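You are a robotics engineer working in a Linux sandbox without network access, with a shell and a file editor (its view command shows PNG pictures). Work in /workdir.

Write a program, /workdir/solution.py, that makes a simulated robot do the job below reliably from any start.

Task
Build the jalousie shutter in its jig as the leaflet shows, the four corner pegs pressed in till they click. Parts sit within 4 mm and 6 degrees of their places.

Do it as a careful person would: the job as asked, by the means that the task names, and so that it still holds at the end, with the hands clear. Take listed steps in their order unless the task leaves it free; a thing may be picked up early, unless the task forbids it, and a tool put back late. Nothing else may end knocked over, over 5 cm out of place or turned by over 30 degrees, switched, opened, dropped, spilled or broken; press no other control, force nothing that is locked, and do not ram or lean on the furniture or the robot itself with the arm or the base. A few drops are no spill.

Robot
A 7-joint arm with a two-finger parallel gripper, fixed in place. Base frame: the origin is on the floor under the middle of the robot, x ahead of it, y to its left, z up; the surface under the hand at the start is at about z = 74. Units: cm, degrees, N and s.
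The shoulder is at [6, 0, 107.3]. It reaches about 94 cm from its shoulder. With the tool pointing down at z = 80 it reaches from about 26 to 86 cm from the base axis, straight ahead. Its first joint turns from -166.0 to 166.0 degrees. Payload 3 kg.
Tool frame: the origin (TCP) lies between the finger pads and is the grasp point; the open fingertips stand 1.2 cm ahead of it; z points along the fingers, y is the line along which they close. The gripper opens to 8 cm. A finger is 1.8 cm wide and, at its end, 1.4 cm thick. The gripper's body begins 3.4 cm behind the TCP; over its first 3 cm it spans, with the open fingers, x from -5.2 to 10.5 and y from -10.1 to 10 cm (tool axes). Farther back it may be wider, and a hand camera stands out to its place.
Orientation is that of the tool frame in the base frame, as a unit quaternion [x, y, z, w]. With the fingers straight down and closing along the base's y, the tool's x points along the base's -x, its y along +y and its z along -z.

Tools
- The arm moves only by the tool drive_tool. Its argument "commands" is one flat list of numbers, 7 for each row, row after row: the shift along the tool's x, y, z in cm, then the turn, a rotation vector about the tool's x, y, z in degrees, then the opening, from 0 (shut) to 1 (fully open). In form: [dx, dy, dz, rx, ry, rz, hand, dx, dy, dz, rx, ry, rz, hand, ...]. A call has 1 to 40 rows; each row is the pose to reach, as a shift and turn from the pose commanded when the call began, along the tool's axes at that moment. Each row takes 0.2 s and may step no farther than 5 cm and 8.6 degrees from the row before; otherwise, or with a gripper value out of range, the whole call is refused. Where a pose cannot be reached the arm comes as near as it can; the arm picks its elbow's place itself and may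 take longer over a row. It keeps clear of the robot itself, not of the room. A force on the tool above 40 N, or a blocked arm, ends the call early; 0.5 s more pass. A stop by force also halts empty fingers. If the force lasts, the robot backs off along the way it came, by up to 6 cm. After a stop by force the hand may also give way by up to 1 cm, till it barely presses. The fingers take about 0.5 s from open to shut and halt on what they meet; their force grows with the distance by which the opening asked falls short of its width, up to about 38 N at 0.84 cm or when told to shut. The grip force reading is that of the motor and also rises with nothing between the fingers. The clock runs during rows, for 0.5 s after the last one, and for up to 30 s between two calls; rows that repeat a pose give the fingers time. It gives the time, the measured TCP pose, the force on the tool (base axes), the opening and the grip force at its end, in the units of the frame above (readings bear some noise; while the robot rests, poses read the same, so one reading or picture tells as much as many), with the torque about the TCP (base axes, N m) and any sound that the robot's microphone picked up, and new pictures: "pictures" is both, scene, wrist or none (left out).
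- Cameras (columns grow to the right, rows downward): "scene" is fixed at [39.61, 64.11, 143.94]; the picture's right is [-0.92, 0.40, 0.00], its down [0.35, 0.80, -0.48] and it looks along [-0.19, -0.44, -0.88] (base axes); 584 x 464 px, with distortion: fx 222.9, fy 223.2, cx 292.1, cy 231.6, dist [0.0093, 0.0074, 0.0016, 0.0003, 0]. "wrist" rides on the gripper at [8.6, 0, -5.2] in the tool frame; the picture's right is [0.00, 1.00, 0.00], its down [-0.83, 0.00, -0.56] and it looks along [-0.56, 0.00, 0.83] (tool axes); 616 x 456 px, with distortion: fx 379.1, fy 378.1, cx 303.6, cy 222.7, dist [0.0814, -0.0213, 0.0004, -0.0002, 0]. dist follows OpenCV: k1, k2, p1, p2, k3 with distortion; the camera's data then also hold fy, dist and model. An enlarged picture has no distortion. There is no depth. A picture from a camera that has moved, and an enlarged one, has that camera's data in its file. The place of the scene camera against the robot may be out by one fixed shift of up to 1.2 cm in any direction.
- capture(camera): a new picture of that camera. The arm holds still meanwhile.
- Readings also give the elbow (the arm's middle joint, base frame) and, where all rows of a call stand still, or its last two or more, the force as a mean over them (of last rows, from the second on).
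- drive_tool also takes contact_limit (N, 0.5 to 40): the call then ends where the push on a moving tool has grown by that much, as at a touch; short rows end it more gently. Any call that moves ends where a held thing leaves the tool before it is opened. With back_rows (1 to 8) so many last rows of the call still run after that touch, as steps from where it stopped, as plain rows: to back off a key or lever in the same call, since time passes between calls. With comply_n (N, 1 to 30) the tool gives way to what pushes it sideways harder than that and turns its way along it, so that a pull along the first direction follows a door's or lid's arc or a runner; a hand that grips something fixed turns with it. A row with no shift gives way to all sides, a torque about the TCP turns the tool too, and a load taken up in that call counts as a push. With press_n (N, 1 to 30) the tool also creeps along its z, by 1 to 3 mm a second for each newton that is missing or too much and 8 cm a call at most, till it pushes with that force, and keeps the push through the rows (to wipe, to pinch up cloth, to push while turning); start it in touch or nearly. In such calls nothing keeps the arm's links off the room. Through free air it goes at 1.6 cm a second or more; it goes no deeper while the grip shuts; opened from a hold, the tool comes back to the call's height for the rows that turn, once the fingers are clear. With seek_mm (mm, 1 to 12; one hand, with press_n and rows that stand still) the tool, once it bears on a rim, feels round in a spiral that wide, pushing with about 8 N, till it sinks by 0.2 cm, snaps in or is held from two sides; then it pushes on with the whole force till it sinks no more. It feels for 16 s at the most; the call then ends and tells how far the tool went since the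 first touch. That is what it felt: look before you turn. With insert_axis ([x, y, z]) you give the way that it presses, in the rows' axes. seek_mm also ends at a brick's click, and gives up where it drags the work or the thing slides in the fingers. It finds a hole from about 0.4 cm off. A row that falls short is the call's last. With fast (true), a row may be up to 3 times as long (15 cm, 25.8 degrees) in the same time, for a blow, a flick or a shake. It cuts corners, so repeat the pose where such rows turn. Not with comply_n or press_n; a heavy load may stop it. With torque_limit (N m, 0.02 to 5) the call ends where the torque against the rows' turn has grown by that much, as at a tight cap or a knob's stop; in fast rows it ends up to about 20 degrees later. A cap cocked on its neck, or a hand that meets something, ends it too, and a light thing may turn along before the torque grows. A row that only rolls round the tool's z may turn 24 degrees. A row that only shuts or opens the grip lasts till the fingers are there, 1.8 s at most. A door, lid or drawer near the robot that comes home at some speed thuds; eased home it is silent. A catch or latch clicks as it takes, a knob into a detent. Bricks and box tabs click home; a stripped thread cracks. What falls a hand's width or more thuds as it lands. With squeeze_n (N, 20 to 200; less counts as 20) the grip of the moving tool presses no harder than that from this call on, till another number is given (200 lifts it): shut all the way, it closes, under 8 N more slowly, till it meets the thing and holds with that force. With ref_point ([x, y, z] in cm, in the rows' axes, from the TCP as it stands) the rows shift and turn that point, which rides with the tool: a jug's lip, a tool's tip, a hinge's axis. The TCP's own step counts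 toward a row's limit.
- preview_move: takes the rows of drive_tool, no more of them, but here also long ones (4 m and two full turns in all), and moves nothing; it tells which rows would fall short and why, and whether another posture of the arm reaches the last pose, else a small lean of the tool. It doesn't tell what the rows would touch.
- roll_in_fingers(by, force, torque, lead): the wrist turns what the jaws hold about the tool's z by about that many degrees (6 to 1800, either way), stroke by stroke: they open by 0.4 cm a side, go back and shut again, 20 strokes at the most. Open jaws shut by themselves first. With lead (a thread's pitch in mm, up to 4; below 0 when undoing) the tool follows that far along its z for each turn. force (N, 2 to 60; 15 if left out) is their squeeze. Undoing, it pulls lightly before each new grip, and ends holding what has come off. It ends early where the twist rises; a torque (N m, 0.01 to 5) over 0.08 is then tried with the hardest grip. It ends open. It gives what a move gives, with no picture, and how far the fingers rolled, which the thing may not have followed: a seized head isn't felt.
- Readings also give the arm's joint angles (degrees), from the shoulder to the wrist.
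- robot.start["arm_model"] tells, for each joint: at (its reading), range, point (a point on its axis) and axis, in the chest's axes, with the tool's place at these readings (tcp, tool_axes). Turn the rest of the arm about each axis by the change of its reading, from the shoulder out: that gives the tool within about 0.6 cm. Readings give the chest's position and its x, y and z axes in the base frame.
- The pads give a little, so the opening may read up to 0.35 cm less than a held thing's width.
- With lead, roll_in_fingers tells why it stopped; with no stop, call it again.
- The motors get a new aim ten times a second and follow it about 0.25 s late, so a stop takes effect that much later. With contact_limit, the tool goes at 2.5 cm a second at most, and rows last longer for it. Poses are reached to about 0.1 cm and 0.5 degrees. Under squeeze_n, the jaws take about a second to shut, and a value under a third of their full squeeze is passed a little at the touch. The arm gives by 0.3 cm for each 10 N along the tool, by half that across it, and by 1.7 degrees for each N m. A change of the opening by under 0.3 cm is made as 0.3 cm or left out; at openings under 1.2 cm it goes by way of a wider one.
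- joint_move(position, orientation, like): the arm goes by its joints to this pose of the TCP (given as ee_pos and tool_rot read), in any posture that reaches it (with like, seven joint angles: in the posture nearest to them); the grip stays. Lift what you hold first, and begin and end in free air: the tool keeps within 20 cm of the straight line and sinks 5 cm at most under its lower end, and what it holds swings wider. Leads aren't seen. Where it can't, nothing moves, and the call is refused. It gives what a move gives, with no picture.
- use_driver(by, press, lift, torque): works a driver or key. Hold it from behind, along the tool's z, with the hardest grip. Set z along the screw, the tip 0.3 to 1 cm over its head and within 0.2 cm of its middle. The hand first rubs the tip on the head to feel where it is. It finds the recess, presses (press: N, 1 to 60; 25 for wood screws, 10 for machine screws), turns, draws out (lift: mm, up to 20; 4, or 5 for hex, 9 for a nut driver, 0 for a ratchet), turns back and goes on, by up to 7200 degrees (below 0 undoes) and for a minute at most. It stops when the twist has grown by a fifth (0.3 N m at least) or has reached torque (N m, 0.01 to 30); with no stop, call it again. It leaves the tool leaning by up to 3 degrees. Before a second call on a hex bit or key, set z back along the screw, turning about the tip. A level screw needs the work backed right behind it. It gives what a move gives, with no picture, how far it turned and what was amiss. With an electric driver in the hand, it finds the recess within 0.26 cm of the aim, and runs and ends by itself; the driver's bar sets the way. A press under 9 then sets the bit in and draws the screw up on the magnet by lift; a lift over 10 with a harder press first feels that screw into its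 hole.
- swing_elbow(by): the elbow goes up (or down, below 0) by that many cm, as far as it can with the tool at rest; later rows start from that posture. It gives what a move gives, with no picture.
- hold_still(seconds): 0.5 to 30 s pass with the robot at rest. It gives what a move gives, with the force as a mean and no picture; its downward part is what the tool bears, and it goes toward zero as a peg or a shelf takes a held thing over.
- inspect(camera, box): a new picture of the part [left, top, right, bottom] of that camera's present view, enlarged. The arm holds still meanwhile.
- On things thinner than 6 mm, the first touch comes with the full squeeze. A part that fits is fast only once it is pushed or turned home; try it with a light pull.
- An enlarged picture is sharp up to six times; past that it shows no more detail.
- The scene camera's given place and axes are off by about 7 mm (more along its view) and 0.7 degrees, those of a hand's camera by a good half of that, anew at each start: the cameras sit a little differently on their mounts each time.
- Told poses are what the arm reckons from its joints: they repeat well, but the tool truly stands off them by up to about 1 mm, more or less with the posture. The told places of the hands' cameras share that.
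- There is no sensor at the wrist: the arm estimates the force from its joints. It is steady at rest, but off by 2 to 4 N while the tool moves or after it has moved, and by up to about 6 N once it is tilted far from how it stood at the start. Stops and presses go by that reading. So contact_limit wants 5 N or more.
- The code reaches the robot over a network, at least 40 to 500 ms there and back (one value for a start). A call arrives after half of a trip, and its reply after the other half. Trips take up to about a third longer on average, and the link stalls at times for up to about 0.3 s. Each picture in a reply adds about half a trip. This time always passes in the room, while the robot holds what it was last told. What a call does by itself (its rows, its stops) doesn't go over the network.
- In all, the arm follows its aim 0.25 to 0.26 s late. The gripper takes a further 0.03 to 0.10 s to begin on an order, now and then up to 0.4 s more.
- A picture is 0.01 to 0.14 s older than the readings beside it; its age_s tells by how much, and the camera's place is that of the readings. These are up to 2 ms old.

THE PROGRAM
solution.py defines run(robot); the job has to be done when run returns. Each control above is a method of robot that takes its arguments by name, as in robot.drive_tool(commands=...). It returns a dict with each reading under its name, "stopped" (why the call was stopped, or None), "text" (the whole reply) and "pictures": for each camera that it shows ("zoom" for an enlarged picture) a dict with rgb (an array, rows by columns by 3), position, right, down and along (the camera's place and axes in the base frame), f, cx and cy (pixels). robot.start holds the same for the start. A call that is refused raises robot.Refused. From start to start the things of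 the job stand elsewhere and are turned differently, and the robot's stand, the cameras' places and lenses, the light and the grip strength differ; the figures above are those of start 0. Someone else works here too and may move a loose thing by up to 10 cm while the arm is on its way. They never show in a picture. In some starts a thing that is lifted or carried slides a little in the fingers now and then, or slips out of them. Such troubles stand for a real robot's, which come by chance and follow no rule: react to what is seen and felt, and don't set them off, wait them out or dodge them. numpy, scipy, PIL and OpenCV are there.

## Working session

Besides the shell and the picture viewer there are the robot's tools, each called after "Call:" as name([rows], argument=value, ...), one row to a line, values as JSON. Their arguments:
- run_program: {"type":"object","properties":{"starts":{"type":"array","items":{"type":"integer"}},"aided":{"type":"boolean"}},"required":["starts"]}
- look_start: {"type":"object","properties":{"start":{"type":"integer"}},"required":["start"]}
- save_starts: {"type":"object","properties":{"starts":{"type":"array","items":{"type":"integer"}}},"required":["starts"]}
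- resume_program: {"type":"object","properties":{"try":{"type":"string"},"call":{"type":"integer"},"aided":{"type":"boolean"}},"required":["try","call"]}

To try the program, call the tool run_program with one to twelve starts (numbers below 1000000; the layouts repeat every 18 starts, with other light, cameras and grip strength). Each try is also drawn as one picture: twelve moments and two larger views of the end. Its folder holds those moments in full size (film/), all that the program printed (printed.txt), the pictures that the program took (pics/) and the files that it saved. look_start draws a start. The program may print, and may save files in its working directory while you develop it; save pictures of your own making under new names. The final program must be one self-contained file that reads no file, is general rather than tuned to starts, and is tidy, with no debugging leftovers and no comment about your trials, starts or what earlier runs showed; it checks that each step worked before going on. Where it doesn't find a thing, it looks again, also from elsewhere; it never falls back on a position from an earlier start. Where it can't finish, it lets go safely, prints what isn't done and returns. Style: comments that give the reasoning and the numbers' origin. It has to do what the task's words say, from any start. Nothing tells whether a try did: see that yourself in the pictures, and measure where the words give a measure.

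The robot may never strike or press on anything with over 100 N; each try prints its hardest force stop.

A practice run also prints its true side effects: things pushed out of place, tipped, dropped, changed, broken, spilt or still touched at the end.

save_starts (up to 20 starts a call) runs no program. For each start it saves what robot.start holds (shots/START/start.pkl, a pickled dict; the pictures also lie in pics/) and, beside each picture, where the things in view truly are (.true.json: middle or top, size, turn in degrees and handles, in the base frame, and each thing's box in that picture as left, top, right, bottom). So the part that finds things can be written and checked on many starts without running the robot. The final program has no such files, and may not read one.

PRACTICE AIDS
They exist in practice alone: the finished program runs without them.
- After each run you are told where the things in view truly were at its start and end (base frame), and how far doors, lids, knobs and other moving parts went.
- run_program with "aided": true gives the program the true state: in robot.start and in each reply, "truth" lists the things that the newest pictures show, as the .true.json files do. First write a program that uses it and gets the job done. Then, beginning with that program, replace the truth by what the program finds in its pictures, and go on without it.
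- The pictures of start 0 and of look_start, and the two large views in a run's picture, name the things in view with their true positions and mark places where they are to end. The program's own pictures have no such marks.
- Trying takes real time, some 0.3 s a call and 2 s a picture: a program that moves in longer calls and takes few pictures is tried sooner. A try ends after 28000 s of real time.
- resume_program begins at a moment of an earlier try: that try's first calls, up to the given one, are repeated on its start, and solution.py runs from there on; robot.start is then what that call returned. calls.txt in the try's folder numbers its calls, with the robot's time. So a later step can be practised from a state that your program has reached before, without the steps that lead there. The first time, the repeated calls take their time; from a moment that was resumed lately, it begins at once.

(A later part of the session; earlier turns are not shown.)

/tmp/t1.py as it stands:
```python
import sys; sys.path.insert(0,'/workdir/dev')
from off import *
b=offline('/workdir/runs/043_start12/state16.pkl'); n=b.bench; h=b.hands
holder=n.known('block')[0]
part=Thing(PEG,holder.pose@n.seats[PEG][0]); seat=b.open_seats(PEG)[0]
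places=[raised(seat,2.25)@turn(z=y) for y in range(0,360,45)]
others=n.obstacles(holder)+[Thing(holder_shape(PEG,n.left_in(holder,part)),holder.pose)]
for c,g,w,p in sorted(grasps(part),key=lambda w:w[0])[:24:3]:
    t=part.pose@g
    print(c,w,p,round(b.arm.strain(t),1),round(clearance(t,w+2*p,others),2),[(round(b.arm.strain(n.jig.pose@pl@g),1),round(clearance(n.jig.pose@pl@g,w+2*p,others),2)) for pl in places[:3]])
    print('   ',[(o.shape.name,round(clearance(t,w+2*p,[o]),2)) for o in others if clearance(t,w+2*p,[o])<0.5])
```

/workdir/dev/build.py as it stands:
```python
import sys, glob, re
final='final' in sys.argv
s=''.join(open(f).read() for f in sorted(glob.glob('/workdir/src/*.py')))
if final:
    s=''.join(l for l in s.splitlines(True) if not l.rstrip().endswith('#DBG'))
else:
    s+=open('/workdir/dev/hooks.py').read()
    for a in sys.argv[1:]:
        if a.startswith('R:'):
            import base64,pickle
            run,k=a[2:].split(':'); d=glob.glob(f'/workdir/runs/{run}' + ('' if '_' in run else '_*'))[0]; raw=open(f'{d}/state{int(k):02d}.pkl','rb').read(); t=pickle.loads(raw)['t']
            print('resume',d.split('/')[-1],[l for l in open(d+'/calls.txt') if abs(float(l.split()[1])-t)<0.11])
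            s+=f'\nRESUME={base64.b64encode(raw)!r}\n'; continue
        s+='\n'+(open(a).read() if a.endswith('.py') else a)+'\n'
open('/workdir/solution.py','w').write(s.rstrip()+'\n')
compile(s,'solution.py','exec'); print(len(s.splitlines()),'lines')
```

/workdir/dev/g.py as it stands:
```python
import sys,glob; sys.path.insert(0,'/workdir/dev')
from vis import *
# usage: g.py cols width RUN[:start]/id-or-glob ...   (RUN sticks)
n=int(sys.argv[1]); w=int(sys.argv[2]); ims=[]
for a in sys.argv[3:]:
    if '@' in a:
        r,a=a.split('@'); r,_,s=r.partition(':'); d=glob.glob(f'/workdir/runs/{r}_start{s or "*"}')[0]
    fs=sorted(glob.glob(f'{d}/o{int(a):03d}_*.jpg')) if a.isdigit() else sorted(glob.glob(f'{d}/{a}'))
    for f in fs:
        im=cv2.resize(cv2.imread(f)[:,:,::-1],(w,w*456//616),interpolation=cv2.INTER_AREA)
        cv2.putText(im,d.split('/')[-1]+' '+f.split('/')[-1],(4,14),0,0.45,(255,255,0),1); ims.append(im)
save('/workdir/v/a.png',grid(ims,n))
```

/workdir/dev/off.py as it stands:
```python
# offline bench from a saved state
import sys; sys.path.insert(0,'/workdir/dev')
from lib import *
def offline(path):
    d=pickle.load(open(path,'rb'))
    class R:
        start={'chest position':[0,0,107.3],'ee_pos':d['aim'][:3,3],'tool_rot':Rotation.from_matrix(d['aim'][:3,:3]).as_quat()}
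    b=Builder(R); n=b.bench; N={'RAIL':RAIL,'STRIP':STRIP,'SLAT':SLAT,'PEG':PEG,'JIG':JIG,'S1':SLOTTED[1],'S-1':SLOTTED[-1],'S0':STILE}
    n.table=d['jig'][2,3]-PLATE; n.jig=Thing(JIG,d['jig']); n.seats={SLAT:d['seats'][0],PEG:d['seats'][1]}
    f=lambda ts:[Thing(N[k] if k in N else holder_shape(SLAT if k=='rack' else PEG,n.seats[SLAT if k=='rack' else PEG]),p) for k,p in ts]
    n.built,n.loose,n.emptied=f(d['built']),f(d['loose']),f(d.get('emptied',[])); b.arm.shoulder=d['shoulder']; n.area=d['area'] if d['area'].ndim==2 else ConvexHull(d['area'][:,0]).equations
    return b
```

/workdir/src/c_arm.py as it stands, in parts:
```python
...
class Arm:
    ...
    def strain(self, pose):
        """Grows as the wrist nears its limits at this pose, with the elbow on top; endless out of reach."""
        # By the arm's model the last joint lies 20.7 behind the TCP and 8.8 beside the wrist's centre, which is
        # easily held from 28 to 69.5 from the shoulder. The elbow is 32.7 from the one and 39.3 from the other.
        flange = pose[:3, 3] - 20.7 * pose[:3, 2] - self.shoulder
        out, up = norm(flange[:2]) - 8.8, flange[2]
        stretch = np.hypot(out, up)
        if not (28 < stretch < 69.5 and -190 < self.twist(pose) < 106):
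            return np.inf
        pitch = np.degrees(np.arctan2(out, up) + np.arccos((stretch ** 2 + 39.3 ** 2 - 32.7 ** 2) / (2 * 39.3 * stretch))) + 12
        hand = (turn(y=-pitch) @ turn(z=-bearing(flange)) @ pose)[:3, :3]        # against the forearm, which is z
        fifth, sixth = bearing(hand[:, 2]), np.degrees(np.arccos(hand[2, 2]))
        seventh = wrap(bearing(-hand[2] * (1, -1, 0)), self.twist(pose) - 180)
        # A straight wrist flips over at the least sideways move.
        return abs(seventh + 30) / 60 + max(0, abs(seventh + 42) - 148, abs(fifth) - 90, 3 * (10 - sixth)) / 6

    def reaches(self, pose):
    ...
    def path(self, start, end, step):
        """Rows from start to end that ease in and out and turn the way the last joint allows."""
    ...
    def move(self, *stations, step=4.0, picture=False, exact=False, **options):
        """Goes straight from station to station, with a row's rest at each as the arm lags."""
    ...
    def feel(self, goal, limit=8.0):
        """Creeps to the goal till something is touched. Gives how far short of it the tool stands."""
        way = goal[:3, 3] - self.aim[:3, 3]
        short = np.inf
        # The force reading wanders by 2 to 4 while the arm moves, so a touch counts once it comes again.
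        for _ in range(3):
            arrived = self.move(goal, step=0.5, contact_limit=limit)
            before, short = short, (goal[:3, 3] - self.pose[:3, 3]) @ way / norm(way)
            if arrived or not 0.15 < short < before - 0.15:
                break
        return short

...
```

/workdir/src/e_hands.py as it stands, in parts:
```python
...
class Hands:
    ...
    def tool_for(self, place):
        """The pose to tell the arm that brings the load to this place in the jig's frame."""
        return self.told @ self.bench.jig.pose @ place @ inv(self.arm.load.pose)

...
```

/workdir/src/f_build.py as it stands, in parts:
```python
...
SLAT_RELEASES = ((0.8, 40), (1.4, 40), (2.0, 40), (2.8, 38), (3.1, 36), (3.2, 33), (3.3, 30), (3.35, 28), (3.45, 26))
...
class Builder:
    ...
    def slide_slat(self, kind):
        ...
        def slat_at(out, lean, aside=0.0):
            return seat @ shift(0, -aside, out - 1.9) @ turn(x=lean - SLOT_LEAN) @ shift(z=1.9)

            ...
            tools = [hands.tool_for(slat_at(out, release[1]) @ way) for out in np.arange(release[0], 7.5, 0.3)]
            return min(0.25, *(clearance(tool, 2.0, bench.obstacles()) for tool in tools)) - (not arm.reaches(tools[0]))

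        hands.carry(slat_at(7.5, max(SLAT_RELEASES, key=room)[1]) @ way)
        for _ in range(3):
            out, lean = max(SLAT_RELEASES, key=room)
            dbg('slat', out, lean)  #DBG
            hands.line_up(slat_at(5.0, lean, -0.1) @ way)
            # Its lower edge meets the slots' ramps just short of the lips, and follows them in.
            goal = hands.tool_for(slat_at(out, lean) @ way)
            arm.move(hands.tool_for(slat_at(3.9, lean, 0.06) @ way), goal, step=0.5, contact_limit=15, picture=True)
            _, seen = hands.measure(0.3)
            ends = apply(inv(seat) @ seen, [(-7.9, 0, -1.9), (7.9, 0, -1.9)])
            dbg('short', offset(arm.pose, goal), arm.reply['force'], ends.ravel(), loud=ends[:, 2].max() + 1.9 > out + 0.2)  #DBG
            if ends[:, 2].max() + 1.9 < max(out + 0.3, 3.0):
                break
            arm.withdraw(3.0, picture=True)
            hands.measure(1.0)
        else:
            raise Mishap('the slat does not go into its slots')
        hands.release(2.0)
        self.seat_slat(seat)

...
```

```bash
cd /workdir && python3 - <<'E'
import sys; sys.path.insert(0,'/workdir/dev'); from sub import *
sub('c',"""        # By the arm's model the last joint lies 20.7 behind the TCP and 8.8 beside the wrist's centre, which is
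        # easily held from 28 to 69.5 from the shoulder. The elbow is 32.7 from the one and 39.3 from the other.
""","""        # By the arm's model the last joint lies 20.7 behind the TCP and 8.8 beside the wrist's centre, and the
        # elbow is 39.3 from that and 32.7 from the shoulder. The given reach puts these 28 to 71.5 apart.
""")
sub('c',"28 < stretch < 69.5 and","28 < stretch < 71.5 and")
sub('c',"""        return abs(seventh + 30) / 60 + max(0, abs(seventh + 42) - 148, abs(fifth) - 90, 3 * (10 - sixth)) / 6
""","""        excess = max(0, abs(seventh + 42) - 148, abs(fifth) - 90, 3 * (10 - sixth), 36 * (stretch - 69))
        return abs(seventh + 30) / 60 + excess / 6
""")
E
python3 dev/build.py >/dev/null; python3 /tmp/t1.py | head -4; awk '/=== step 10/,/=== step 13/' runs/043_start15/log.txt | cut -c1-200 | grep -v "tight\|register"
```

```text
0.0 0.8 0.8 0.8 0.3 [(inf, np.float64(0.35)), (np.float64(5.4), np.float64(0.35)), (np.float64(4.6), np.float64(0.35))]
    [('block', np.float64(0.3))]
0.0 0.8 0.8 1.6 0.3 [(np.float64(5.4), np.float64(0.35)), (np.float64(4.6), np.float64(0.35)), (np.float64(3.9), np.float64(0.35))]
    [('block', np.float64(0.3))]
=== step 10 slat 381.6 state 10
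plan slat 0.5 grasp [-2.    0.    1.25] lean (array([ 0., -0.,  0.]), np.float64(-0.0)) [np.float64(0.6), 0.2]
  t=386.6 [75.53 34.73 81.83] miss [ 0.17  0.07 -0.11  0.19  0.32 -0.  ] F [-1.0, -1.2, 0.6] op 1.01 0.0 j [ 24  62   4  59  -4  59 -51] {'pictures': 'wrist'}  
track rack [-0.01 -0.04  0.02  0.   -0.    0.02] 1.0
track slat [-0.03 -0.01  0.06 -0.    0.    0.06] 1.0
  [ o095_close ]
  t=388.5 [75.4  34.56 81.39] miss [ 0.02 -0.07 -0.03 -0.24  0.12  0.08] F [-0.7, -1.4, 0.4] op 1.01 0.1 j [ 24  61   4  60  -4  58 -50] {}  
  t=391.1 [75.41 34.55 78.03] miss [ 0.01 -0.06  0.02 -0.22  0.28  0.08] F [0.8, -1.7, 1.3] op 1.01 0.1 j [ 24  65   4  59  -4  56 -50] {'contact_limit': 6.0}  
  t=392.4 [75.41 34.55 78.06] miss [ 0.01 -0.04  0.04  0.01  0.18  0.05] F [0.6, -1.5, 1.9] op 0.55 20.8 j [ 24  65   4  59  -4  56 -50] {}  
  t=394.9 [75.48 34.55 85.19] miss [ 0.02  0.05 -0.01 -0.17 -0.02  0.04] F [-1.2, -0.1, -1.8] op 0.55 21.0 j [ 24  58   4  61  -4  61 -50] {'pictures': 'wrist'}  
  [ o096_held ]
  t=399.7 [47.01 46.2  85.09] miss [-0.08 -0.11  0.18  0.02 -0.21 -0.11] F [-0.5, -0.3, -0.6] op 0.55 20.9 j [ 24  33  19 110  29  44 -25] {'pictures': 'wrist'}  
  [ o097_held ]
  [ o098_hover ]
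slat 3.3 30
  t=402.6 [45.85 47.52 82.09] miss [ 0.05 -0.04  0.03  0.53  0.38  0.12] F [0.5, 0.2, -0.5] op 0.55 20.8 j [ 25  37  20 110  30  40 -27] {'pictures': 'wrist'}  
  [ o099_held ]
  [ o100_hover ]
line up [ 0.01  0.04  0.    0.39 -0.26  0.09]
  t=405.2 [45.17 48.16 80.78] miss [ 0.04 -0.    0.11  0.06 -0.02  0.12] F [0.6, -1.2, 3.7] op 0.55 21.1 j [ 27  38  20 110  29  38 -26] {'contact_limit': 15, 'pictures': 'wrist'}  
  [ o101_held ]
  [ o102_hover ]
short [ 0.04 -0.    0.11  0.06 -0.02  0.12] [0.6, -1.2, 3.7] [-7.91  0.01  1.48  7.89 -0.01  1.45]
  t=406.7 [45.16 48.18 80.69] miss [ 0.    0.02 -0.04  0.08  0.16  0.13] F [0.6, -1.5, 1.0] op 1.96 0.1 j [ 27  38  20 110  29  38 -26] {}  
  t=408.2 [46.22 47.12 83.26] miss [ 0.    0.04 -0.05  0.06  0.11  0.09] F [-1.7, 0.4, -1.6] op 1.96 0.1 j [ 25  35  20 110  29  41 -26] {}  
  t=411.1 [45.87 52.39 93.25] miss [-0.04 -0.02 -0.07  0.03  0.31  0.12] F [-0.3, -1.7, 0.0] op 7.94 0.1 j [46 45  8 70 -2 90  9] {'pictures': 'wrist'}  
slat check [-0.    0.   -0.06 -0.08  0.1   0.01] 0.87
  [ o103_slat ]
=== step 11 slat 411.1 state 11
plan slat 3.6 grasp [-5.    0.    1.25] lean (array([ 0., -0.,  0.]), np.float64(-0.0)) [np.float64(0.6), 0.2]
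  t=416.1 [77.22 31.25 81.9 ] miss [ 0.11 -0.02 -0.04  0.16  0.   -0.02] F [-0.5, -1.3, 0.1] op 0.91 0.0 j [ 18  62   9  58  -9  60 -51] {'pictures': 'wrist'}  
track rack [ 0.01  0.01  0.03 -0.    0.   -0.01] 1.0
track slat [-0.01 -0.    0.03 -0.    0.    0.01] 1.0
  [ o104_close ]
  t=417.9 [77.25 31.17 81.45] miss [ 0.04  0.03  0.06 -0.34 -0.11 -0.19] F [0.5, 0.6, -0.1] op 0.91 0.1 j [ 19  62   9  59  -9  59 -51] {}  
  t=420.6 [77.22 31.15 78.04] miss [ 0.02  0.01  0.03  0.32 -0.01  0.38] F [0.4, 1.5, 0.7] op 0.91 0.0 j [ 19  66   9  56  -9  58 -52] {'contact_limit': 6.0}  
  t=421.7 [77.24 31.15 78.07] miss [0.01 0.02 0.05 0.06 0.01 0.27] F [0.5, 1.0, 1.5] op 0.55 21.0 j [ 19  66   9  56  -9  58 -52] {}  
  t=424.2 [77.25 31.15 85.78] miss [ 0.01  0.01 -0.01  0.04  0.    0.19] F [-0.9, -1.1, -1.5] op 0.55 21.6 j [ 18  58   9  59  -9  63 -52] {'pictures': 'wrist'}  
  [ o105_held ]
  t=429.0 [46.96 42.18 85.48] miss [ 0.04 -0.06 -0.02  0.15  0.48  0.04] F [0.3, -0.9, -0.6] op 0.55 21.1 j [ 14  31  26 116  29  44 -30] {'pictures': 'wrist'}  
  [ o106_held ]
  [ o107_hover ]
slat 3.2 33
  t=431.9 [45.82 43.35 82.  ] miss [ 0.05  0.03 -0.03  0.08 -0.18  0.13] F [0.0, -0.7, 0.7] op 0.55 20.6 j [ 16  35  26 115  29  40 -30] {'pictures': 'wrist'}  
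  [ o108_held ]
  [ o109_hover ]
line up [ 0.05 -0.05 -0.06  0.05  0.3  -0.01]
  t=434.4 [45.05 44.07 80.74] miss [-0.   -0.04  0.15 -0.04  0.75  0.26] F [1.0, -2.7, 0.8] op 0.55 21.3 j [ 17  37  26 116  29  37 -31] {'contact_limit': 15, 'pictures': 'wrist'}  
  [ o110_held ]
  [ o111_hover ]
short [-0.   -0.04  0.15 -0.04  0.75  0.26] [1.0, -2.7, 0.8] [-7.88 -0.01  1.34  7.92  0.08  1.53]
  t=435.8 [44.95 44.12 80.6 ] miss [-0.03 -0.04 -0.1  -0.13 -0.13  0.02] F [-0.2, -0.8, 0.4] op 1.96 0.0 j [ 17  37  26 116  29  37 -30] {}  
  t=437.3 [46.14 42.93 83.16] miss [-0.03  0.01 -0.01 -0.08 -0.06 -0.09] F [0.5, -0.2, -1.9] op 1.96 0.0 j [ 16  33  26 116  29  41 -30] {}  
  t=440.5 [47.86 50.49 93.28] miss [ 0.01  0.03 -0.02  0.18 -0.01  0.04] F [0.1, -0.7, -0.9] op 8.0 0.0 j [41 45 13 70 -6 91  9] {'pictures': 'wrist'}  
slat check [-0.    0.   -0.07  0.1   0.15  0.02] 0.79
  [ o112_slat ]
=== step 12 slat 440.5 state 12
plan slat 6.5 grasp [-2.    0.    1.49] lean (array([  0., -20.,   0.]), np.float64(-0.0)) [np.float64(0.6), 0.2]
  t=445.5 [80.25 33.78 82.11] miss [ 0.15  0.05 -0.13 -0.    0.24 -0.04] F [0.4, -0.6, -0.6] op 1.04 0.0 j [  9  66  22  58  -3  47 -60] {'pictures': 'wrist'}  
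track rack [-0.2   0.02  0.02 -0.    0.    0.24] 1.0
track slat [-0.1  -0.    0.03  0.    0.    0.08] 1.0
  [ o113_close ]
  t=447.4 [80.11 33.31 81.65] miss [-0.03  0.01  0.04  0.03  0.15  0.06] F [0.3, 0.9, 1.1] op 1.04 0.1 j [  9  66  22  59  -3  47 -61] {}  
  t=450.1 [80.04 33.37 78.27] miss [ 0.   -0.07  0.    0.03  0.15  0.06] F [0.5, 0.7, -0.1] op 1.04 0.2 j [  9  70  22  57  -3  45 -61] {'contact_limit': 6.0}  
  t=451.3 [80.05 33.37 78.28] miss [ 0.01 -0.04  0.01  0.02  0.1   0.04] F [0.6, 0.6, -0.2] op 0.55 20.4 j [  9  70  22  57  -3  45 -61] {}  
  t=453.8 [80.08 33.35 85.44] miss [-0.01  0.01  0.01  0.01  0.07  0.03] F [-0.2, -1.2, -1.9] op 0.55 20.7 j [  8  62  22  61  -3  49 -60] {'pictures': 'wrist'}  
slid [ 0.   -0.    0.02 -0.01  0.13  0.02] 0.81 0.81
slid [ 0.09 -0.01  0.03  0.03 -0.18 -0.08] 0.81 0.86
  [ o114_held ]
  t=458.7 [50.81 42.47 85.35] miss [ 0.01 -0.05  0.13  0.47 -0.26 -0.06] F [0.5, 1.1, -0.5] op 0.55 21.1 j [  1  34  41 123  27  15 -32] {'pictures': 'wrist'}  
slid [ 0.   -0.    0.02 -0.05  0.14  0.1 ] 0.88 0.88
slid [ 0.09 -0.    0.03 -0.   -0.16 -0.01] 0.88 0.85
  [ o115_held ]
  [ o116_hover ]
slat 3.45 26
  t=461.5 [49.61 43.7  82.5 ] miss [ 0.03 -0.03  0.04 -0.07  0.1  -0.19] F [-0.5, -0.9, 0.6] op 0.55 20.5 j [  4  38  40 123  26  10 -32] {'pictures': 'wrist'}  
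slid [ 0.01  0.01  0.01 -0.07  0.19  0.18] 0.88 0.89
slid [ 0.01  0.01  0.01 -0.07  0.19  0.18] 0.88 0.89
  [ o117_held ]
  [ o118_hover ]
line up [ 0.01 -0.02  0.02 -0.08  0.21 -0.21]
  t=464.1 [49.08 44.25 81.42] miss [ 0.14  0.04  0.28  0.3   0.75 -0.07] F [2.1, -1.8, 4.0] op 0.55 21.2 j [  4  40  40 123  26   7 -32] {'contact_limit': 15, 'pictures': 'wrist'}  
  [ o119_held ]
  [ o120_hover ]
short [ 0.14  0.04  0.28  0.3   0.75 -0.07] [2.1, -1.8, 4.0] [-7.85 -0.04  1.62  7.95  0.04  1.91]
  t=466.1 [49.87 43.41 83.88] miss [-0.1  -0.06 -0.23  0.03 -0.39 -0.04] F [-0.3, -0.3, -1.7] op 0.55 20.6 j [  4  36  40 123  30  12 -34] {'pictures': 'wrist'}  
slid [-0.01  0.01 -0.06 -0.06 -0.84  0.26] 0.89 0.91
slid [-0.    0.    0.44  0.08 -7.91  0.13] 0.89 0.9
  [ o121_held ]
  [ o122_hover ]
slat 3.45 26
  t=468.7 [49.62 43.7  82.55] miss [ 0.04 -0.04  0.03 -0.   -0.17  0.01] F [0.7, 0.0, -0.7] op 0.55 20.8 j [  6  38  38 122  29  11 -33] {'pictures': 'wrist'}  
slid [-0.01  0.   -0.04 -0.04 -1.06  0.23] 0.9 0.92
slid [ 0.09  0.    0.16  0.02 -4.2   0.11] 0.9 0.89
  [ o123_held ]
  [ o124_hover ]
line up [ 0.02 -0.01 -0.01 -0.06  0.15 -0.1 ]
  t=471.3 [49.05 44.27 81.43] miss [0.08 0.01 0.17 0.1  0.56 0.55] F [1.7, -1.4, 2.8] op 0.55 21.3 j [  6  40  39 122  29   9 -34] {'contact_limit': 15, 'pictures': 'wrist'}  
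  [ o125_held ]
  [ o126_hover ]
short [0.08 0.01 0.17 0.1  0.56 0.55] [1.7, -1.4, 2.8] [-7.85 -0.04  1.67  7.95  0.07  1.77]
  t=473.1 [48.98 44.3  81.3 ] miss [-0.05 -0.01 -0.05 -0.12 -0.2   0.11] F [-0.6, -0.6, -0.5] op 1.96 0.0 j [  7  39  38 122  28   9 -33] {}  
  t=474.6 [49.9  43.38 84.02] miss [-0.03 -0.01 -0.02 -0.08 -0.14  0.08] F [-0.1, 0.1, -2.0] op 1.96 0.1 j [  5  35  39 123  29  13 -33] {}  
  t=478.0 [49.75 48.58 93.36] miss [-0.04  0.02  0.05 -0.24  0.08  0.06] F [0.5, -1.6, 0.1] op 8.0 0.0 j [38 45 14 71 -8 90  7] {'pictures': 'wrist'}  
slat check [ 0.01 -0.    2.05 -0.79  0.2  -0.02] 0.5
  [ o127_slat ]
  t=482.9 [50.51 45.01 82.18] miss [ 0.06  0.04 -0.04  0.04  0.02 -0.08] F [-2.1, -0.7, 0.8] op 0.0 14.7 j [ 20  39  27 107 -26  40 -73] {}  
  t=484.7 [50.06 45.45 81.42] miss [-1.22  0.04  1.48 -0.07  0.06 -0.08] F [-1.9, -2.6, 2.8] op 0.0 14.5 j [ 21  40  27 107 -26  40 -72] {'contact_limit': 10} stopped in row 5: the force on the tool c
  t=486.0 [50.01 45.49 81.42] miss [-1.15  0.03  1.48 -0.07  0.06 -0.08] F [-1.0, -2.4, 1.6] op 0.0 14.7 j [ 21  40  27 107 -26  40 -72] {'contact_limit': 10} stopped in row 3: the force on the tool c
push 1.8778768486868278
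  t=487.5 [50.07 45.43 84.37] miss [-0.08  0.   -0.05  0.11 -0.04 -0.04] F [0.0, -0.3, -1.7] op 0.0 14.7 j [ 19  36  28 108 -25  42 -73] {}  
  t=492.0 [49.78 48.56 93.3 ] miss [-0.    0.05 -0.    0.2   0.04  0.42] F [0.0, -0.5, -0.8] op 8.0 0.0 j [38 45 14 71 -8 90  7] {'pictures': 'wrist'}  
slat check [ 0.04  0.    2.06 -0.03 -0.41 -0.03] 0.49
  [ o128_slat ]
  t=496.9 [51.67 46.01 82.26] miss [-0.02  0.03  0.01 -0.17  0.11 -0.23] F [-0.1, -0.4, 1.2] op 0.0 15.4 j [ 20  41  27 104 -26  42 -73] {}  
  t=498.6 [51.44 46.33 81.83] miss [-1.56  0.1   1.9  -0.17  0.11 -0.12] F [0.3, -1.6, 1.2] op 0.0 15.2 j [ 21  41  27 103 -26  42 -73] {'contact_limit': 10} stopped in row 5: the force on the tool ch
  t=499.9 [51.42 46.33 81.82] miss [-1.56  0.1   1.88 -0.51 -0.12 -0.33] F [-0.1, -0.4, 1.1] op 0.0 15.5 j [ 21  41  26 104 -27  41 -73] {'contact_limit': 10} stopped in row 3: the force on the tool c
push 2.442213009958552
  t=501.4 [51.37 46.3  84.8 ] miss [ 0.01 -0.03 -0.02  0.32 -0.13  0.36] F [-0.6, 0.0, -2.3] op 0.0 15.5 j [ 20  38  28 104 -25  44 -74] {}  
  t=506.0 [49.8  48.59 93.28] miss [ 0.04  0.05 -0.01 -0.13 -0.62  0.28] F [0.2, -1.4, -0.5] op 8.0 0.0 j [38 45 14 70 -8 92  7] {'pictures': 'wrist'}  
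slat check [  0.01   0.     1.28   0.55 -13.26  -0.03] 0.0
  [ o129_slat ]
MISHAP t 506.0 pic 129 at [ 10.81   1.53  18.35 -89.69]
  t=508.4 [ 49.49  45.98 104.1 ] miss [0.03 0.01 0.03 0.04 0.21 0.29] F [-0.2, -1.7, -0.8] op 8.0 0.1 j [34 33 13 74  3 96 24] {'pictures': 'wrist'}  
  [ o130_survey ]
  t=512.0 [45.24 49.91 98.38] miss [ 0.01 -0.01  0.01 -0.18  0.08  0.23] F [0.3, -1.3, 0.2] op 8.0 0.0 j [ 43  20   7 105   9  56  82] {'pictures': 'wrist'}  
  t=517.4 [49.09 40.13 98.32] miss [-0.06 -0.06 -0.08 -0.1   0.09 -0.13] F [0.6, -1.1, -0.5] op 8.0 0.0 j [ 30  17  16 108 -12  64 -30] {'pictures': 'wrist'}  
hunt slat 0.73 [  11.78    0.02    3.92 -102.41  -94.83   26.33]
  [ o131_hunt ]
  [ o132_hunt ]
  [ o133_hunt ]
=== step 12 slat 517.4 state 13
plan slat 20.6 grasp [ 5.   -0.    2.06] lean (array([ 0., 12., -0.]), np.float64(180.0)) [np.float64(0.6), 0.2]
  t=529.1 [56.31 46.37 84.92] miss [-0.12  0.12 -0.01 -0.19 -0.37  0.1 ] F [-0.9, -0.8, -0.3] op 1.03 0.1 j [  -4   59   49   90    1   54 -195] {'pictures': 'wrist'}  
track slat [ 0.13 -0.15 -0.02  0.    0.    1.43] 0.96
  [ o134_close ]
  t=531.0 [56.14 46.64 84.42] miss [ 0.03  0.02  0.   -0.28  0.18 -0.08] F [-0.6, 0.5, -1.3] op 1.03 0.1 j [  -3   60   48   89    0   54 -196] {}  
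  t=534.2 [53.98 48.5  81.19] miss [ 0.13  0.03 -0.03 -0.35  0.33  0.03] F [1.4, -0.9, 0.1] op 1.03 0.0 j [   0   62   46   90    1   50 -196] {'contact_limit': 6.0}  
  t=535.5 [54.05 48.52 81.2 ] miss [0.02 0.   0.01 0.13 0.05 0.16] F [0.8, -1.0, -0.9] op 0.53 21.5 j [   0   61   46   90    1   50 -196] {}  
  t=538.0 [57.41 45.42 86.4 ] miss [ 0.03  0.    0.    0.07  0.08 -0.07] F [-1.3, -0.3, -2.8] op 0.53 21.3 j [  -4   58   48   88    1   57 -196] {'pictures': 'wrist'}  
slid [0.01 0.01 0.02 0.05 0.09 0.02] 0.86 0.86
slid [0.02 0.01 0.04 0.05 1.63 0.03] 0.86 0.87
  [ o135_held ]
  t=544.8 [50.21 40.72 86.52] miss [-0.04 -0.01  0.06  0.09  0.    0.53] F [0.2, 0.5, -0.9] op 0.53 20.9 j [ 12  28  26 119  37  35 -63] {}  
  t=547.7 [49.09 40.   86.17] miss [ 0.    0.06 -0.02  0.09 -0.14 -0.08] F [0.3, -1.1, 0.5] op 0.53 21.3 j [ 15  26  24 123  42  32 -41] {'pictures': 'wrist'}  
  [ o136_held ]
  [ o137_hover ]
slat 3.3 30
  t=550.6 [47.83 41.25 82.89] miss [-0.01 -0.07  0.05  0.12  0.15  0.16] F [0.5, 0.4, -0.7] op 0.53 21.3 j [ 16  30  25 122  44  27 -43] {'pictures': 'wrist'}  
slid [0.01 0.02 0.03 0.15 0.15 0.04] 0.93 0.93
  [ o138_held ]
  [ o139_hover ]
line up [ 0.04 -0.06  0.01 -0.   -0.06  0.18]
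  t=553.1 [47.15 41.88 81.54] miss [-0.05 -0.    0.1   0.12  0.22  0.15] F [-1.1, -3.9, 0.9] op 0.53 21.1 j [ 17  32  26 122  44  25 -44] {'contact_limit': 15, 'pictures': 'wrist'}  
  [ o140_held ]
  [ o141_hover ]
short [-0.05 -0.    0.1   0.12  0.22  0.15] [-1.1, -3.9, 0.9] [ 7.85 -0.03  1.49 -7.95 -0.04  1.39]
  t=554.7 [47.16 41.98 81.5 ] miss [ 0.04 -0.05 -0.04  0.09  0.11  0.1 ] F [0.0, -0.9, -0.8] op 2.03 0.1 j [ 17  32  26 122  44  25 -44] {}  
  t=556.1 [48.25 40.91 84.09] miss [ 0.05  0.01 -0.02  0.06  0.08  0.07] F [-0.8, 0.7, -2.0] op 2.03 0.0 j [ 16  29  25 123  43  28 -43] {}  
  t=559.4 [49.81 48.6  93.3 ] miss [0.04 0.05 0.02 0.03 0.31 0.12] F [0.3, -1.1, -0.6] op 8.0 0.1 j [43 44  7 71 -4 90  5] {'pictures': 'wrist'}  
slat check [-0.   -0.   -0.03  1.03  0.27 -0.02] 0.99
  [ o142_slat ]
=== step 13 cover strip 559.4 state 14
```

```bash
cd /workdir && python3 dev/g.py 3 620 043:15@o119_held.jpg 043:15@o126_hover.jpg 043:15@o127_slat.jpg 043:15@o128_slat.jpg 043:15@o129_slat.jpg 043:15@o132_hunt.jpg; grep -h "^slat [0-9]\|^slat check\|^push" runs/0{21,23,43}_start*/log.txt | awk '/^slat [0-9]/{r=$2" "$3} /^slat check/{gsub(/[\[\]]/," "); z=$5; n[r]++; if(z>0.35)b[r]++} END{for(k in n)print k,n[k],b[k]+0}' | sort
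```

```text
0.8 40 3 0
1.4 40 60 0
2.8 38 15 0
3.1 36 1 0
3.2 33 5 0
3.3 30 39 0
3.35 28 7 0
3.45 26 17 3
```

View /workdir/v/a.png

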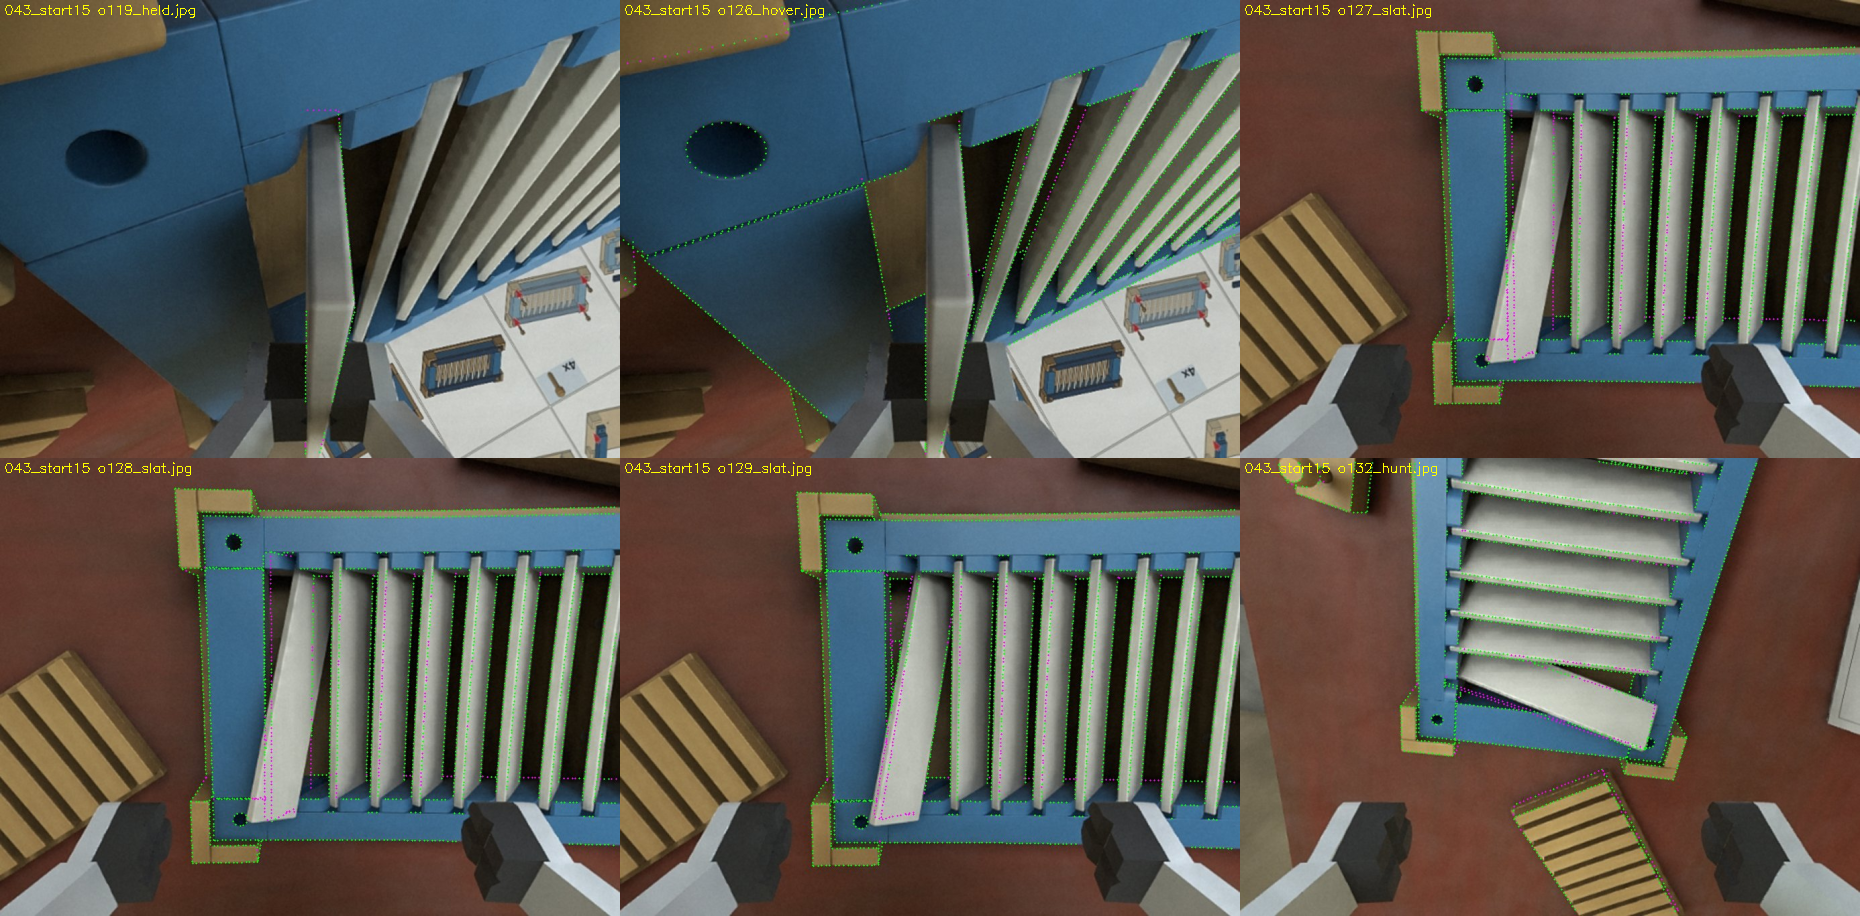

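```bash
cd /workdir && for f in runs/0{21,23,43}_start*/log.txt; do awk -v f=$f '/^=== step/{s=$3} /^plan slat/{p=$0} /^slat [0-9]/{if($2>3.33) print f,s,$2,$3,substr(p,1,110)}' $f; done | sed 's/runs.//;s/.log.txt//;s/np.float64//g;s/array//'
```

```text
021_start3 9 3.35 28 plan slat 5.1 grasp [-2.    0.    1.25] lean [ 0. -0.  0.] ((0.6), 0.2)
021_start3 12 3.45 26 plan slat 7.1 grasp [-5.    0.    1.41] lean [  0. -12.   0.] ((0.6), 0.2)
021_start4 12 3.45 26 plan slat 0.5 grasp [-2.    0.    1.25] lean [ 0. -0.  0.] ((0.6), 0.2)
021_start5 12 3.45 26 plan slat 1.7 grasp [-3.    0.    1.25] lean [ 0. -0.  0.] ((0.6), 0.2)
023_start10 12 3.45 26 plan slat 0.7 grasp [-2.    0.    1.25] lean [ 0. -0.  0.] ((0.6), 0.2)
023_start11 9 3.35 28 plan slat 5.2 grasp [-2.    0.    1.25] lean [ 0. -0.  0.] ((0.6), 0.2)
023_start11 12 3.45 26 plan slat 1.0 grasp [-2.    0.    1.25] lean [ 0. -0.  0.] ((0.6), 0.2)
023_start6 12 3.45 26 plan slat 1.8 grasp [-3.    0.    1.25] lean [ 0. -0.  0.] ((0.6), 0.2)
023_start7 9 3.35 28 plan slat 5.1 grasp [-2.    0.    1.25] lean [ 0. -0.  0.] ((0.6), 0.2)
023_start7 12 3.45 26 plan slat 0.8 grasp [-2.    0.    1.25] lean [ 0. -0.  0.] ((0.6), 0.2)
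023_start8 12 3.45 26 plan slat 0.6 grasp [-2.    0.    1.25] lean [ 0. -0.  0.] ((0.6), 0.2)
023_start9 12 3.45 26 plan slat 2.6 grasp [-2.    0.    1.36] lean [ 0. -8.  0.] ((0.6), 0.2)
043_start12 9 3.35 28 plan slat 0.6 grasp [-2.    0.    1.25] lean (([ 0., -0.,  0.]), (-0.0)) [(0.6), 0.2]
043_start12 12 3.45 26 plan slat 0.6 grasp [-2.    0.    1.25] lean (([ 0., -0.,  0.]), (-0.0)) [(0.6), 0.2]
043_start13 9 3.35 28 plan slat 0.3 grasp [-2.    0.    1.25] lean (([ 0., -0.,  0.]), (-0.0)) [(0.6), 0.2]
043_start13 12 3.45 26 plan slat 1.3 grasp [-3.    0.    1.25] lean (([ 0., -0.,  0.]), (-0.0)) [(0.6), 0.2]
043_start14 12 3.45 26 plan slat 2.3 grasp [-4.    0.    1.25] lean (([ 0., -0.,  0.]), (-0.0)) [(0.6), 0.2]
043_start15 12 3.45 26 plan slat 6.5 grasp [-2.    0.    1.49] lean (([  0., -20.,   0.]), (-0.0)) [(0.6), 0
043_start15 12 3.45 26 plan slat 6.5 grasp [-2.    0.    1.49] lean (([  0., -20.,   0.]), (-0.0)) [(0.6), 0
043_start16 9 3.35 28 plan slat 0.9 grasp [-2.    0.    1.25] lean (([ 0., -0.,  0.]), (-0.0)) [(0.6), 0.2]
043_start16 12 3.45 26 plan slat 0.9 grasp [-2.    0.    1.25] lean (([ 0., -0.,  0.]), (-0.0)) [(0.6), 0.2]
043_start17 9 3.35 28 plan slat 0.4 grasp [-2.    0.    1.25] lean (([ 0., -0.,  0.]), (-0.0)) [(0.6), 0.2]
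043_start17 12 3.45 26 plan slat 8.5 grasp [-4.    0.    1.49] lean (([  0., -20.,   0.]), (-0.0)) [(0.6), 0
```

```bash
cd /workdir && for f in runs/0{21,23,43}_start*/log.txt; do awk -v f=$f '/^=== step/{s=$3} /^slat [0-9]/{r=$2} /^short/{if(r>3.4) print f,s,r,$0}' $f; done | sed 's/runs.//;s/.log.txt//'; echo; for f in runs/043_start*/log.txt; do awk -v f=$f '/^=== step/{s=$3} /^slat [0-9]/{r=$2} /^short/{if(r>3.25 && r<3.4) print f,s,r,$0}' $f; done | sed 's/runs.//;s/.log.txt//' | head -12
```

```text
021_start3 12 3.45 short [ 0.01  0.03  0.04 -0.12  0.22  0.06] [3.2, -0.7, 1.2] [-7.91 -0.03  1.49  7.89 -0.    1.55]
021_start4 12 3.45 short [ 0.07  0.03  0.06 -0.16 -0.13  0.02] [-1.2, 1.1, -0.4] [-7.89 -0.01  1.62  7.91 -0.04  1.52]
021_start5 12 3.45 short [ 0.08  0.03  0.24 -0.05  0.76  0.15] [3.3, -3.1, -0.1] [-7.83  0.01  1.71  7.97  0.04  1.82]
023_start10 12 3.45 short [ 0.01  0.05  0.05  0.08 -0.04  0.19] [1.1, -0.9, 0.5] [-7.92 -0.03  1.65  7.88 -0.01  1.54]
023_start11 12 3.45 short [ 0.08  0.05  0.12 -0.24  0.06 -0.01] [-0.4, 0.0, 0.1] [-7.87 -0.03  1.65  7.93 -0.04  1.62]
023_start6 12 3.45 short [ 0.02  0.06  0.05  0.26 -0.03  0.  ] [0.3, -1.1, 2.7] [-7.93 -0.    1.61  7.87  0.    1.59]
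023_start7 12 3.45 short [-0.    0.04  0.07 -0.36  0.43 -0.02] [1.8, -0.8, -1.6] [-7.94 -0.05  1.43  7.86 -0.02  1.48]
023_start8 12 3.45 short [ 0.06  0.04  0.06 -0.25  0.02  0.03] [1.2, -0.7, 1.1] [-7.88 -0.02  1.64  7.92  0.    1.59]
023_start9 12 3.45 short [ 0.05  0.05  0.06  0.13  0.14 -0.3 ] [2.4, -2.3, 0.7] [-7.87 -0.    1.56  7.93 -0.03  1.6 ]
043_start12 12 3.45 short [ 0.02  0.03  0.04  0.07 -0.11  0.12] [0.1, -2.2, 0.9] [-7.89 -0.01  1.62  7.91 -0.01  1.54]
043_start13 12 3.45 short [0.03 0.05 0.11 0.07 0.29 0.12] [2.6, 0.5, 1.6] [-7.9  -0.04  1.6   7.9  -0.    1.66]
043_start14 12 3.45 short [ 0.01  0.07  0.05 -0.14  0.09 -0.07] [-0.4, -1.2, -0.1] [-7.89 -0.04  1.55  7.91 -0.01  1.55]
043_start15 12 3.45 short [ 0.14  0.04  0.28  0.3   0.75 -0.07] [2.1, -1.8, 4.0] [-7.85 -0.04  1.62  7.95  0.04  1.91]
043_start15 12 3.45 short [0.08 0.01 0.17 0.1  0.56 0.55] [1.7, -1.4, 2.8] [-7.85 -0.04  1.67  7.95  0.07  1.77]
043_start16 12 3.45 short [ 0.04  0.02  0.05 -0.17  0.03 -0.02] [0.8, 0.0, 2.9] [-7.9  -0.03  1.62  7.9  -0.01  1.59]
043_start17 12 3.45 short [-0.   -0.    0.01 -0.02  0.33  0.02] [1.1, -0.9, 0.3] [-7.92 -0.03  1.49  7.88 -0.06  1.55]

043_start12 9 3.35 short [ 0.03 -0.01  0.05  0.06 -0.12 -0.01] [-0.6, -2.9, 3.1] [-7.89  0.02  1.54  7.91  0.03  1.49]
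043_start12 10 3.3 short [ 0.07  0.02  0.09  0.06 -0.13  0.16] [1.6, -0.1, 2.4] [-7.87  0.02  1.5   7.93  0.05  1.44]
043_start13 8 3.3 short [ 0.02  0.   -0.04 -0.16  0.26  0.08] [2.4, 0.2, 2.1] [-7.92 -0.03  1.36  7.88  0.01  1.37]
043_start13 9 3.35 short [ 0.04  0.03  0.09 -0.03  0.09 -0.18] [2.3, -1.6, 2.6] [-7.87 -0.02  1.5   7.93 -0.05  1.53]
043_start13 10 3.3 short [ 0.03  0.05  0.02 -0.02  0.22  0.1 ] [0.1, -0.8, 2.7] [-7.92 -0.04  1.34  7.88  0.01  1.36]
043_start14 8 3.3 short [ 0.04  0.04  0.06  0.18  0.38 -0.07] [0.8, -2.4, 0.7] [-7.84 -0.04  1.4   7.96 -0.03  1.48]
043_start14 9 3.3 short [ 0.01  0.05  0.06 -0.09 -0.05 -0.06] [-1.3, -1.0, 1.6] [-7.9  -0.04  1.45  7.9  -0.06  1.44]
043_start14 10 3.3 short [0.03 0.04 0.06 0.19 0.12 0.03] [0.6, -0.5, 0.4] [-7.86 -0.02  1.42  7.94 -0.01  1.44]
043_start15 8 3.3 short [0.05 0.01 0.04 0.22 0.03 0.08] [1.6, -0.3, 1.1] [-7.91 -0.02  1.4   7.89 -0.04  1.39]
043_start15 9 3.3 short [-0.02  0.    0.03  0.09 -0.01  0.2 ] [1.2, -2.0, 0.5] [-7.95 -0.03  1.43  7.85 -0.04  1.37]
043_start15 10 3.3 short [ 0.04 -0.    0.11  0.06 -0.02  0.12] [0.6, -1.2, 3.7] [-7.91  0.01  1.48  7.89 -0.01  1.45]
043_start15 12 3.3 short [-0.05 -0.    0.1   0.12  0.22  0.15] [-1.1, -3.9, 0.9] [ 7.85 -0.03  1.49 -7.95 -0.04  1.39]
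```

```bash
cd /workdir && python3 - <<'E'
import sys; sys.path.insert(0,'/workdir/dev'); from sub import *
sub('f',"""        for _ in range(3):
            out, lean = max(SLAT_RELEASES, key=room)
""","""        for bias in (0.13, 0.2, 0.25):
            out, lean = max(SLAT_RELEASES, key=room)
""")
sub('f',"""            # Its lower edge meets the slots' ramps just short of the lips, and follows them in.
            goal = hands.tool_for(slat_at(out, lean) @ way)
            arm.move(hands.tool_for(slat_at(3.9, lean, 0.06) @ way), goal, step=0.5, contact_limit=15, picture=True)
""","""            # Its lower edge passes under the slots' lips, 3.65 out, with 0.1 to spare only if it rides on their ramps.
            goal = hands.tool_for(slat_at(out, lean, bias - 0.05) @ way)
            arm.move(hands.tool_for(slat_at(3.9, lean, bias) @ way), goal, step=0.5, contact_limit=15, picture=True)
""")
sub('f',"< max(out + 0.3, 3.0):","< np.clip(out + 0.3, 3.0, 3.62):")
E
python3 dev/build.py
```

```text
1890 lines
```

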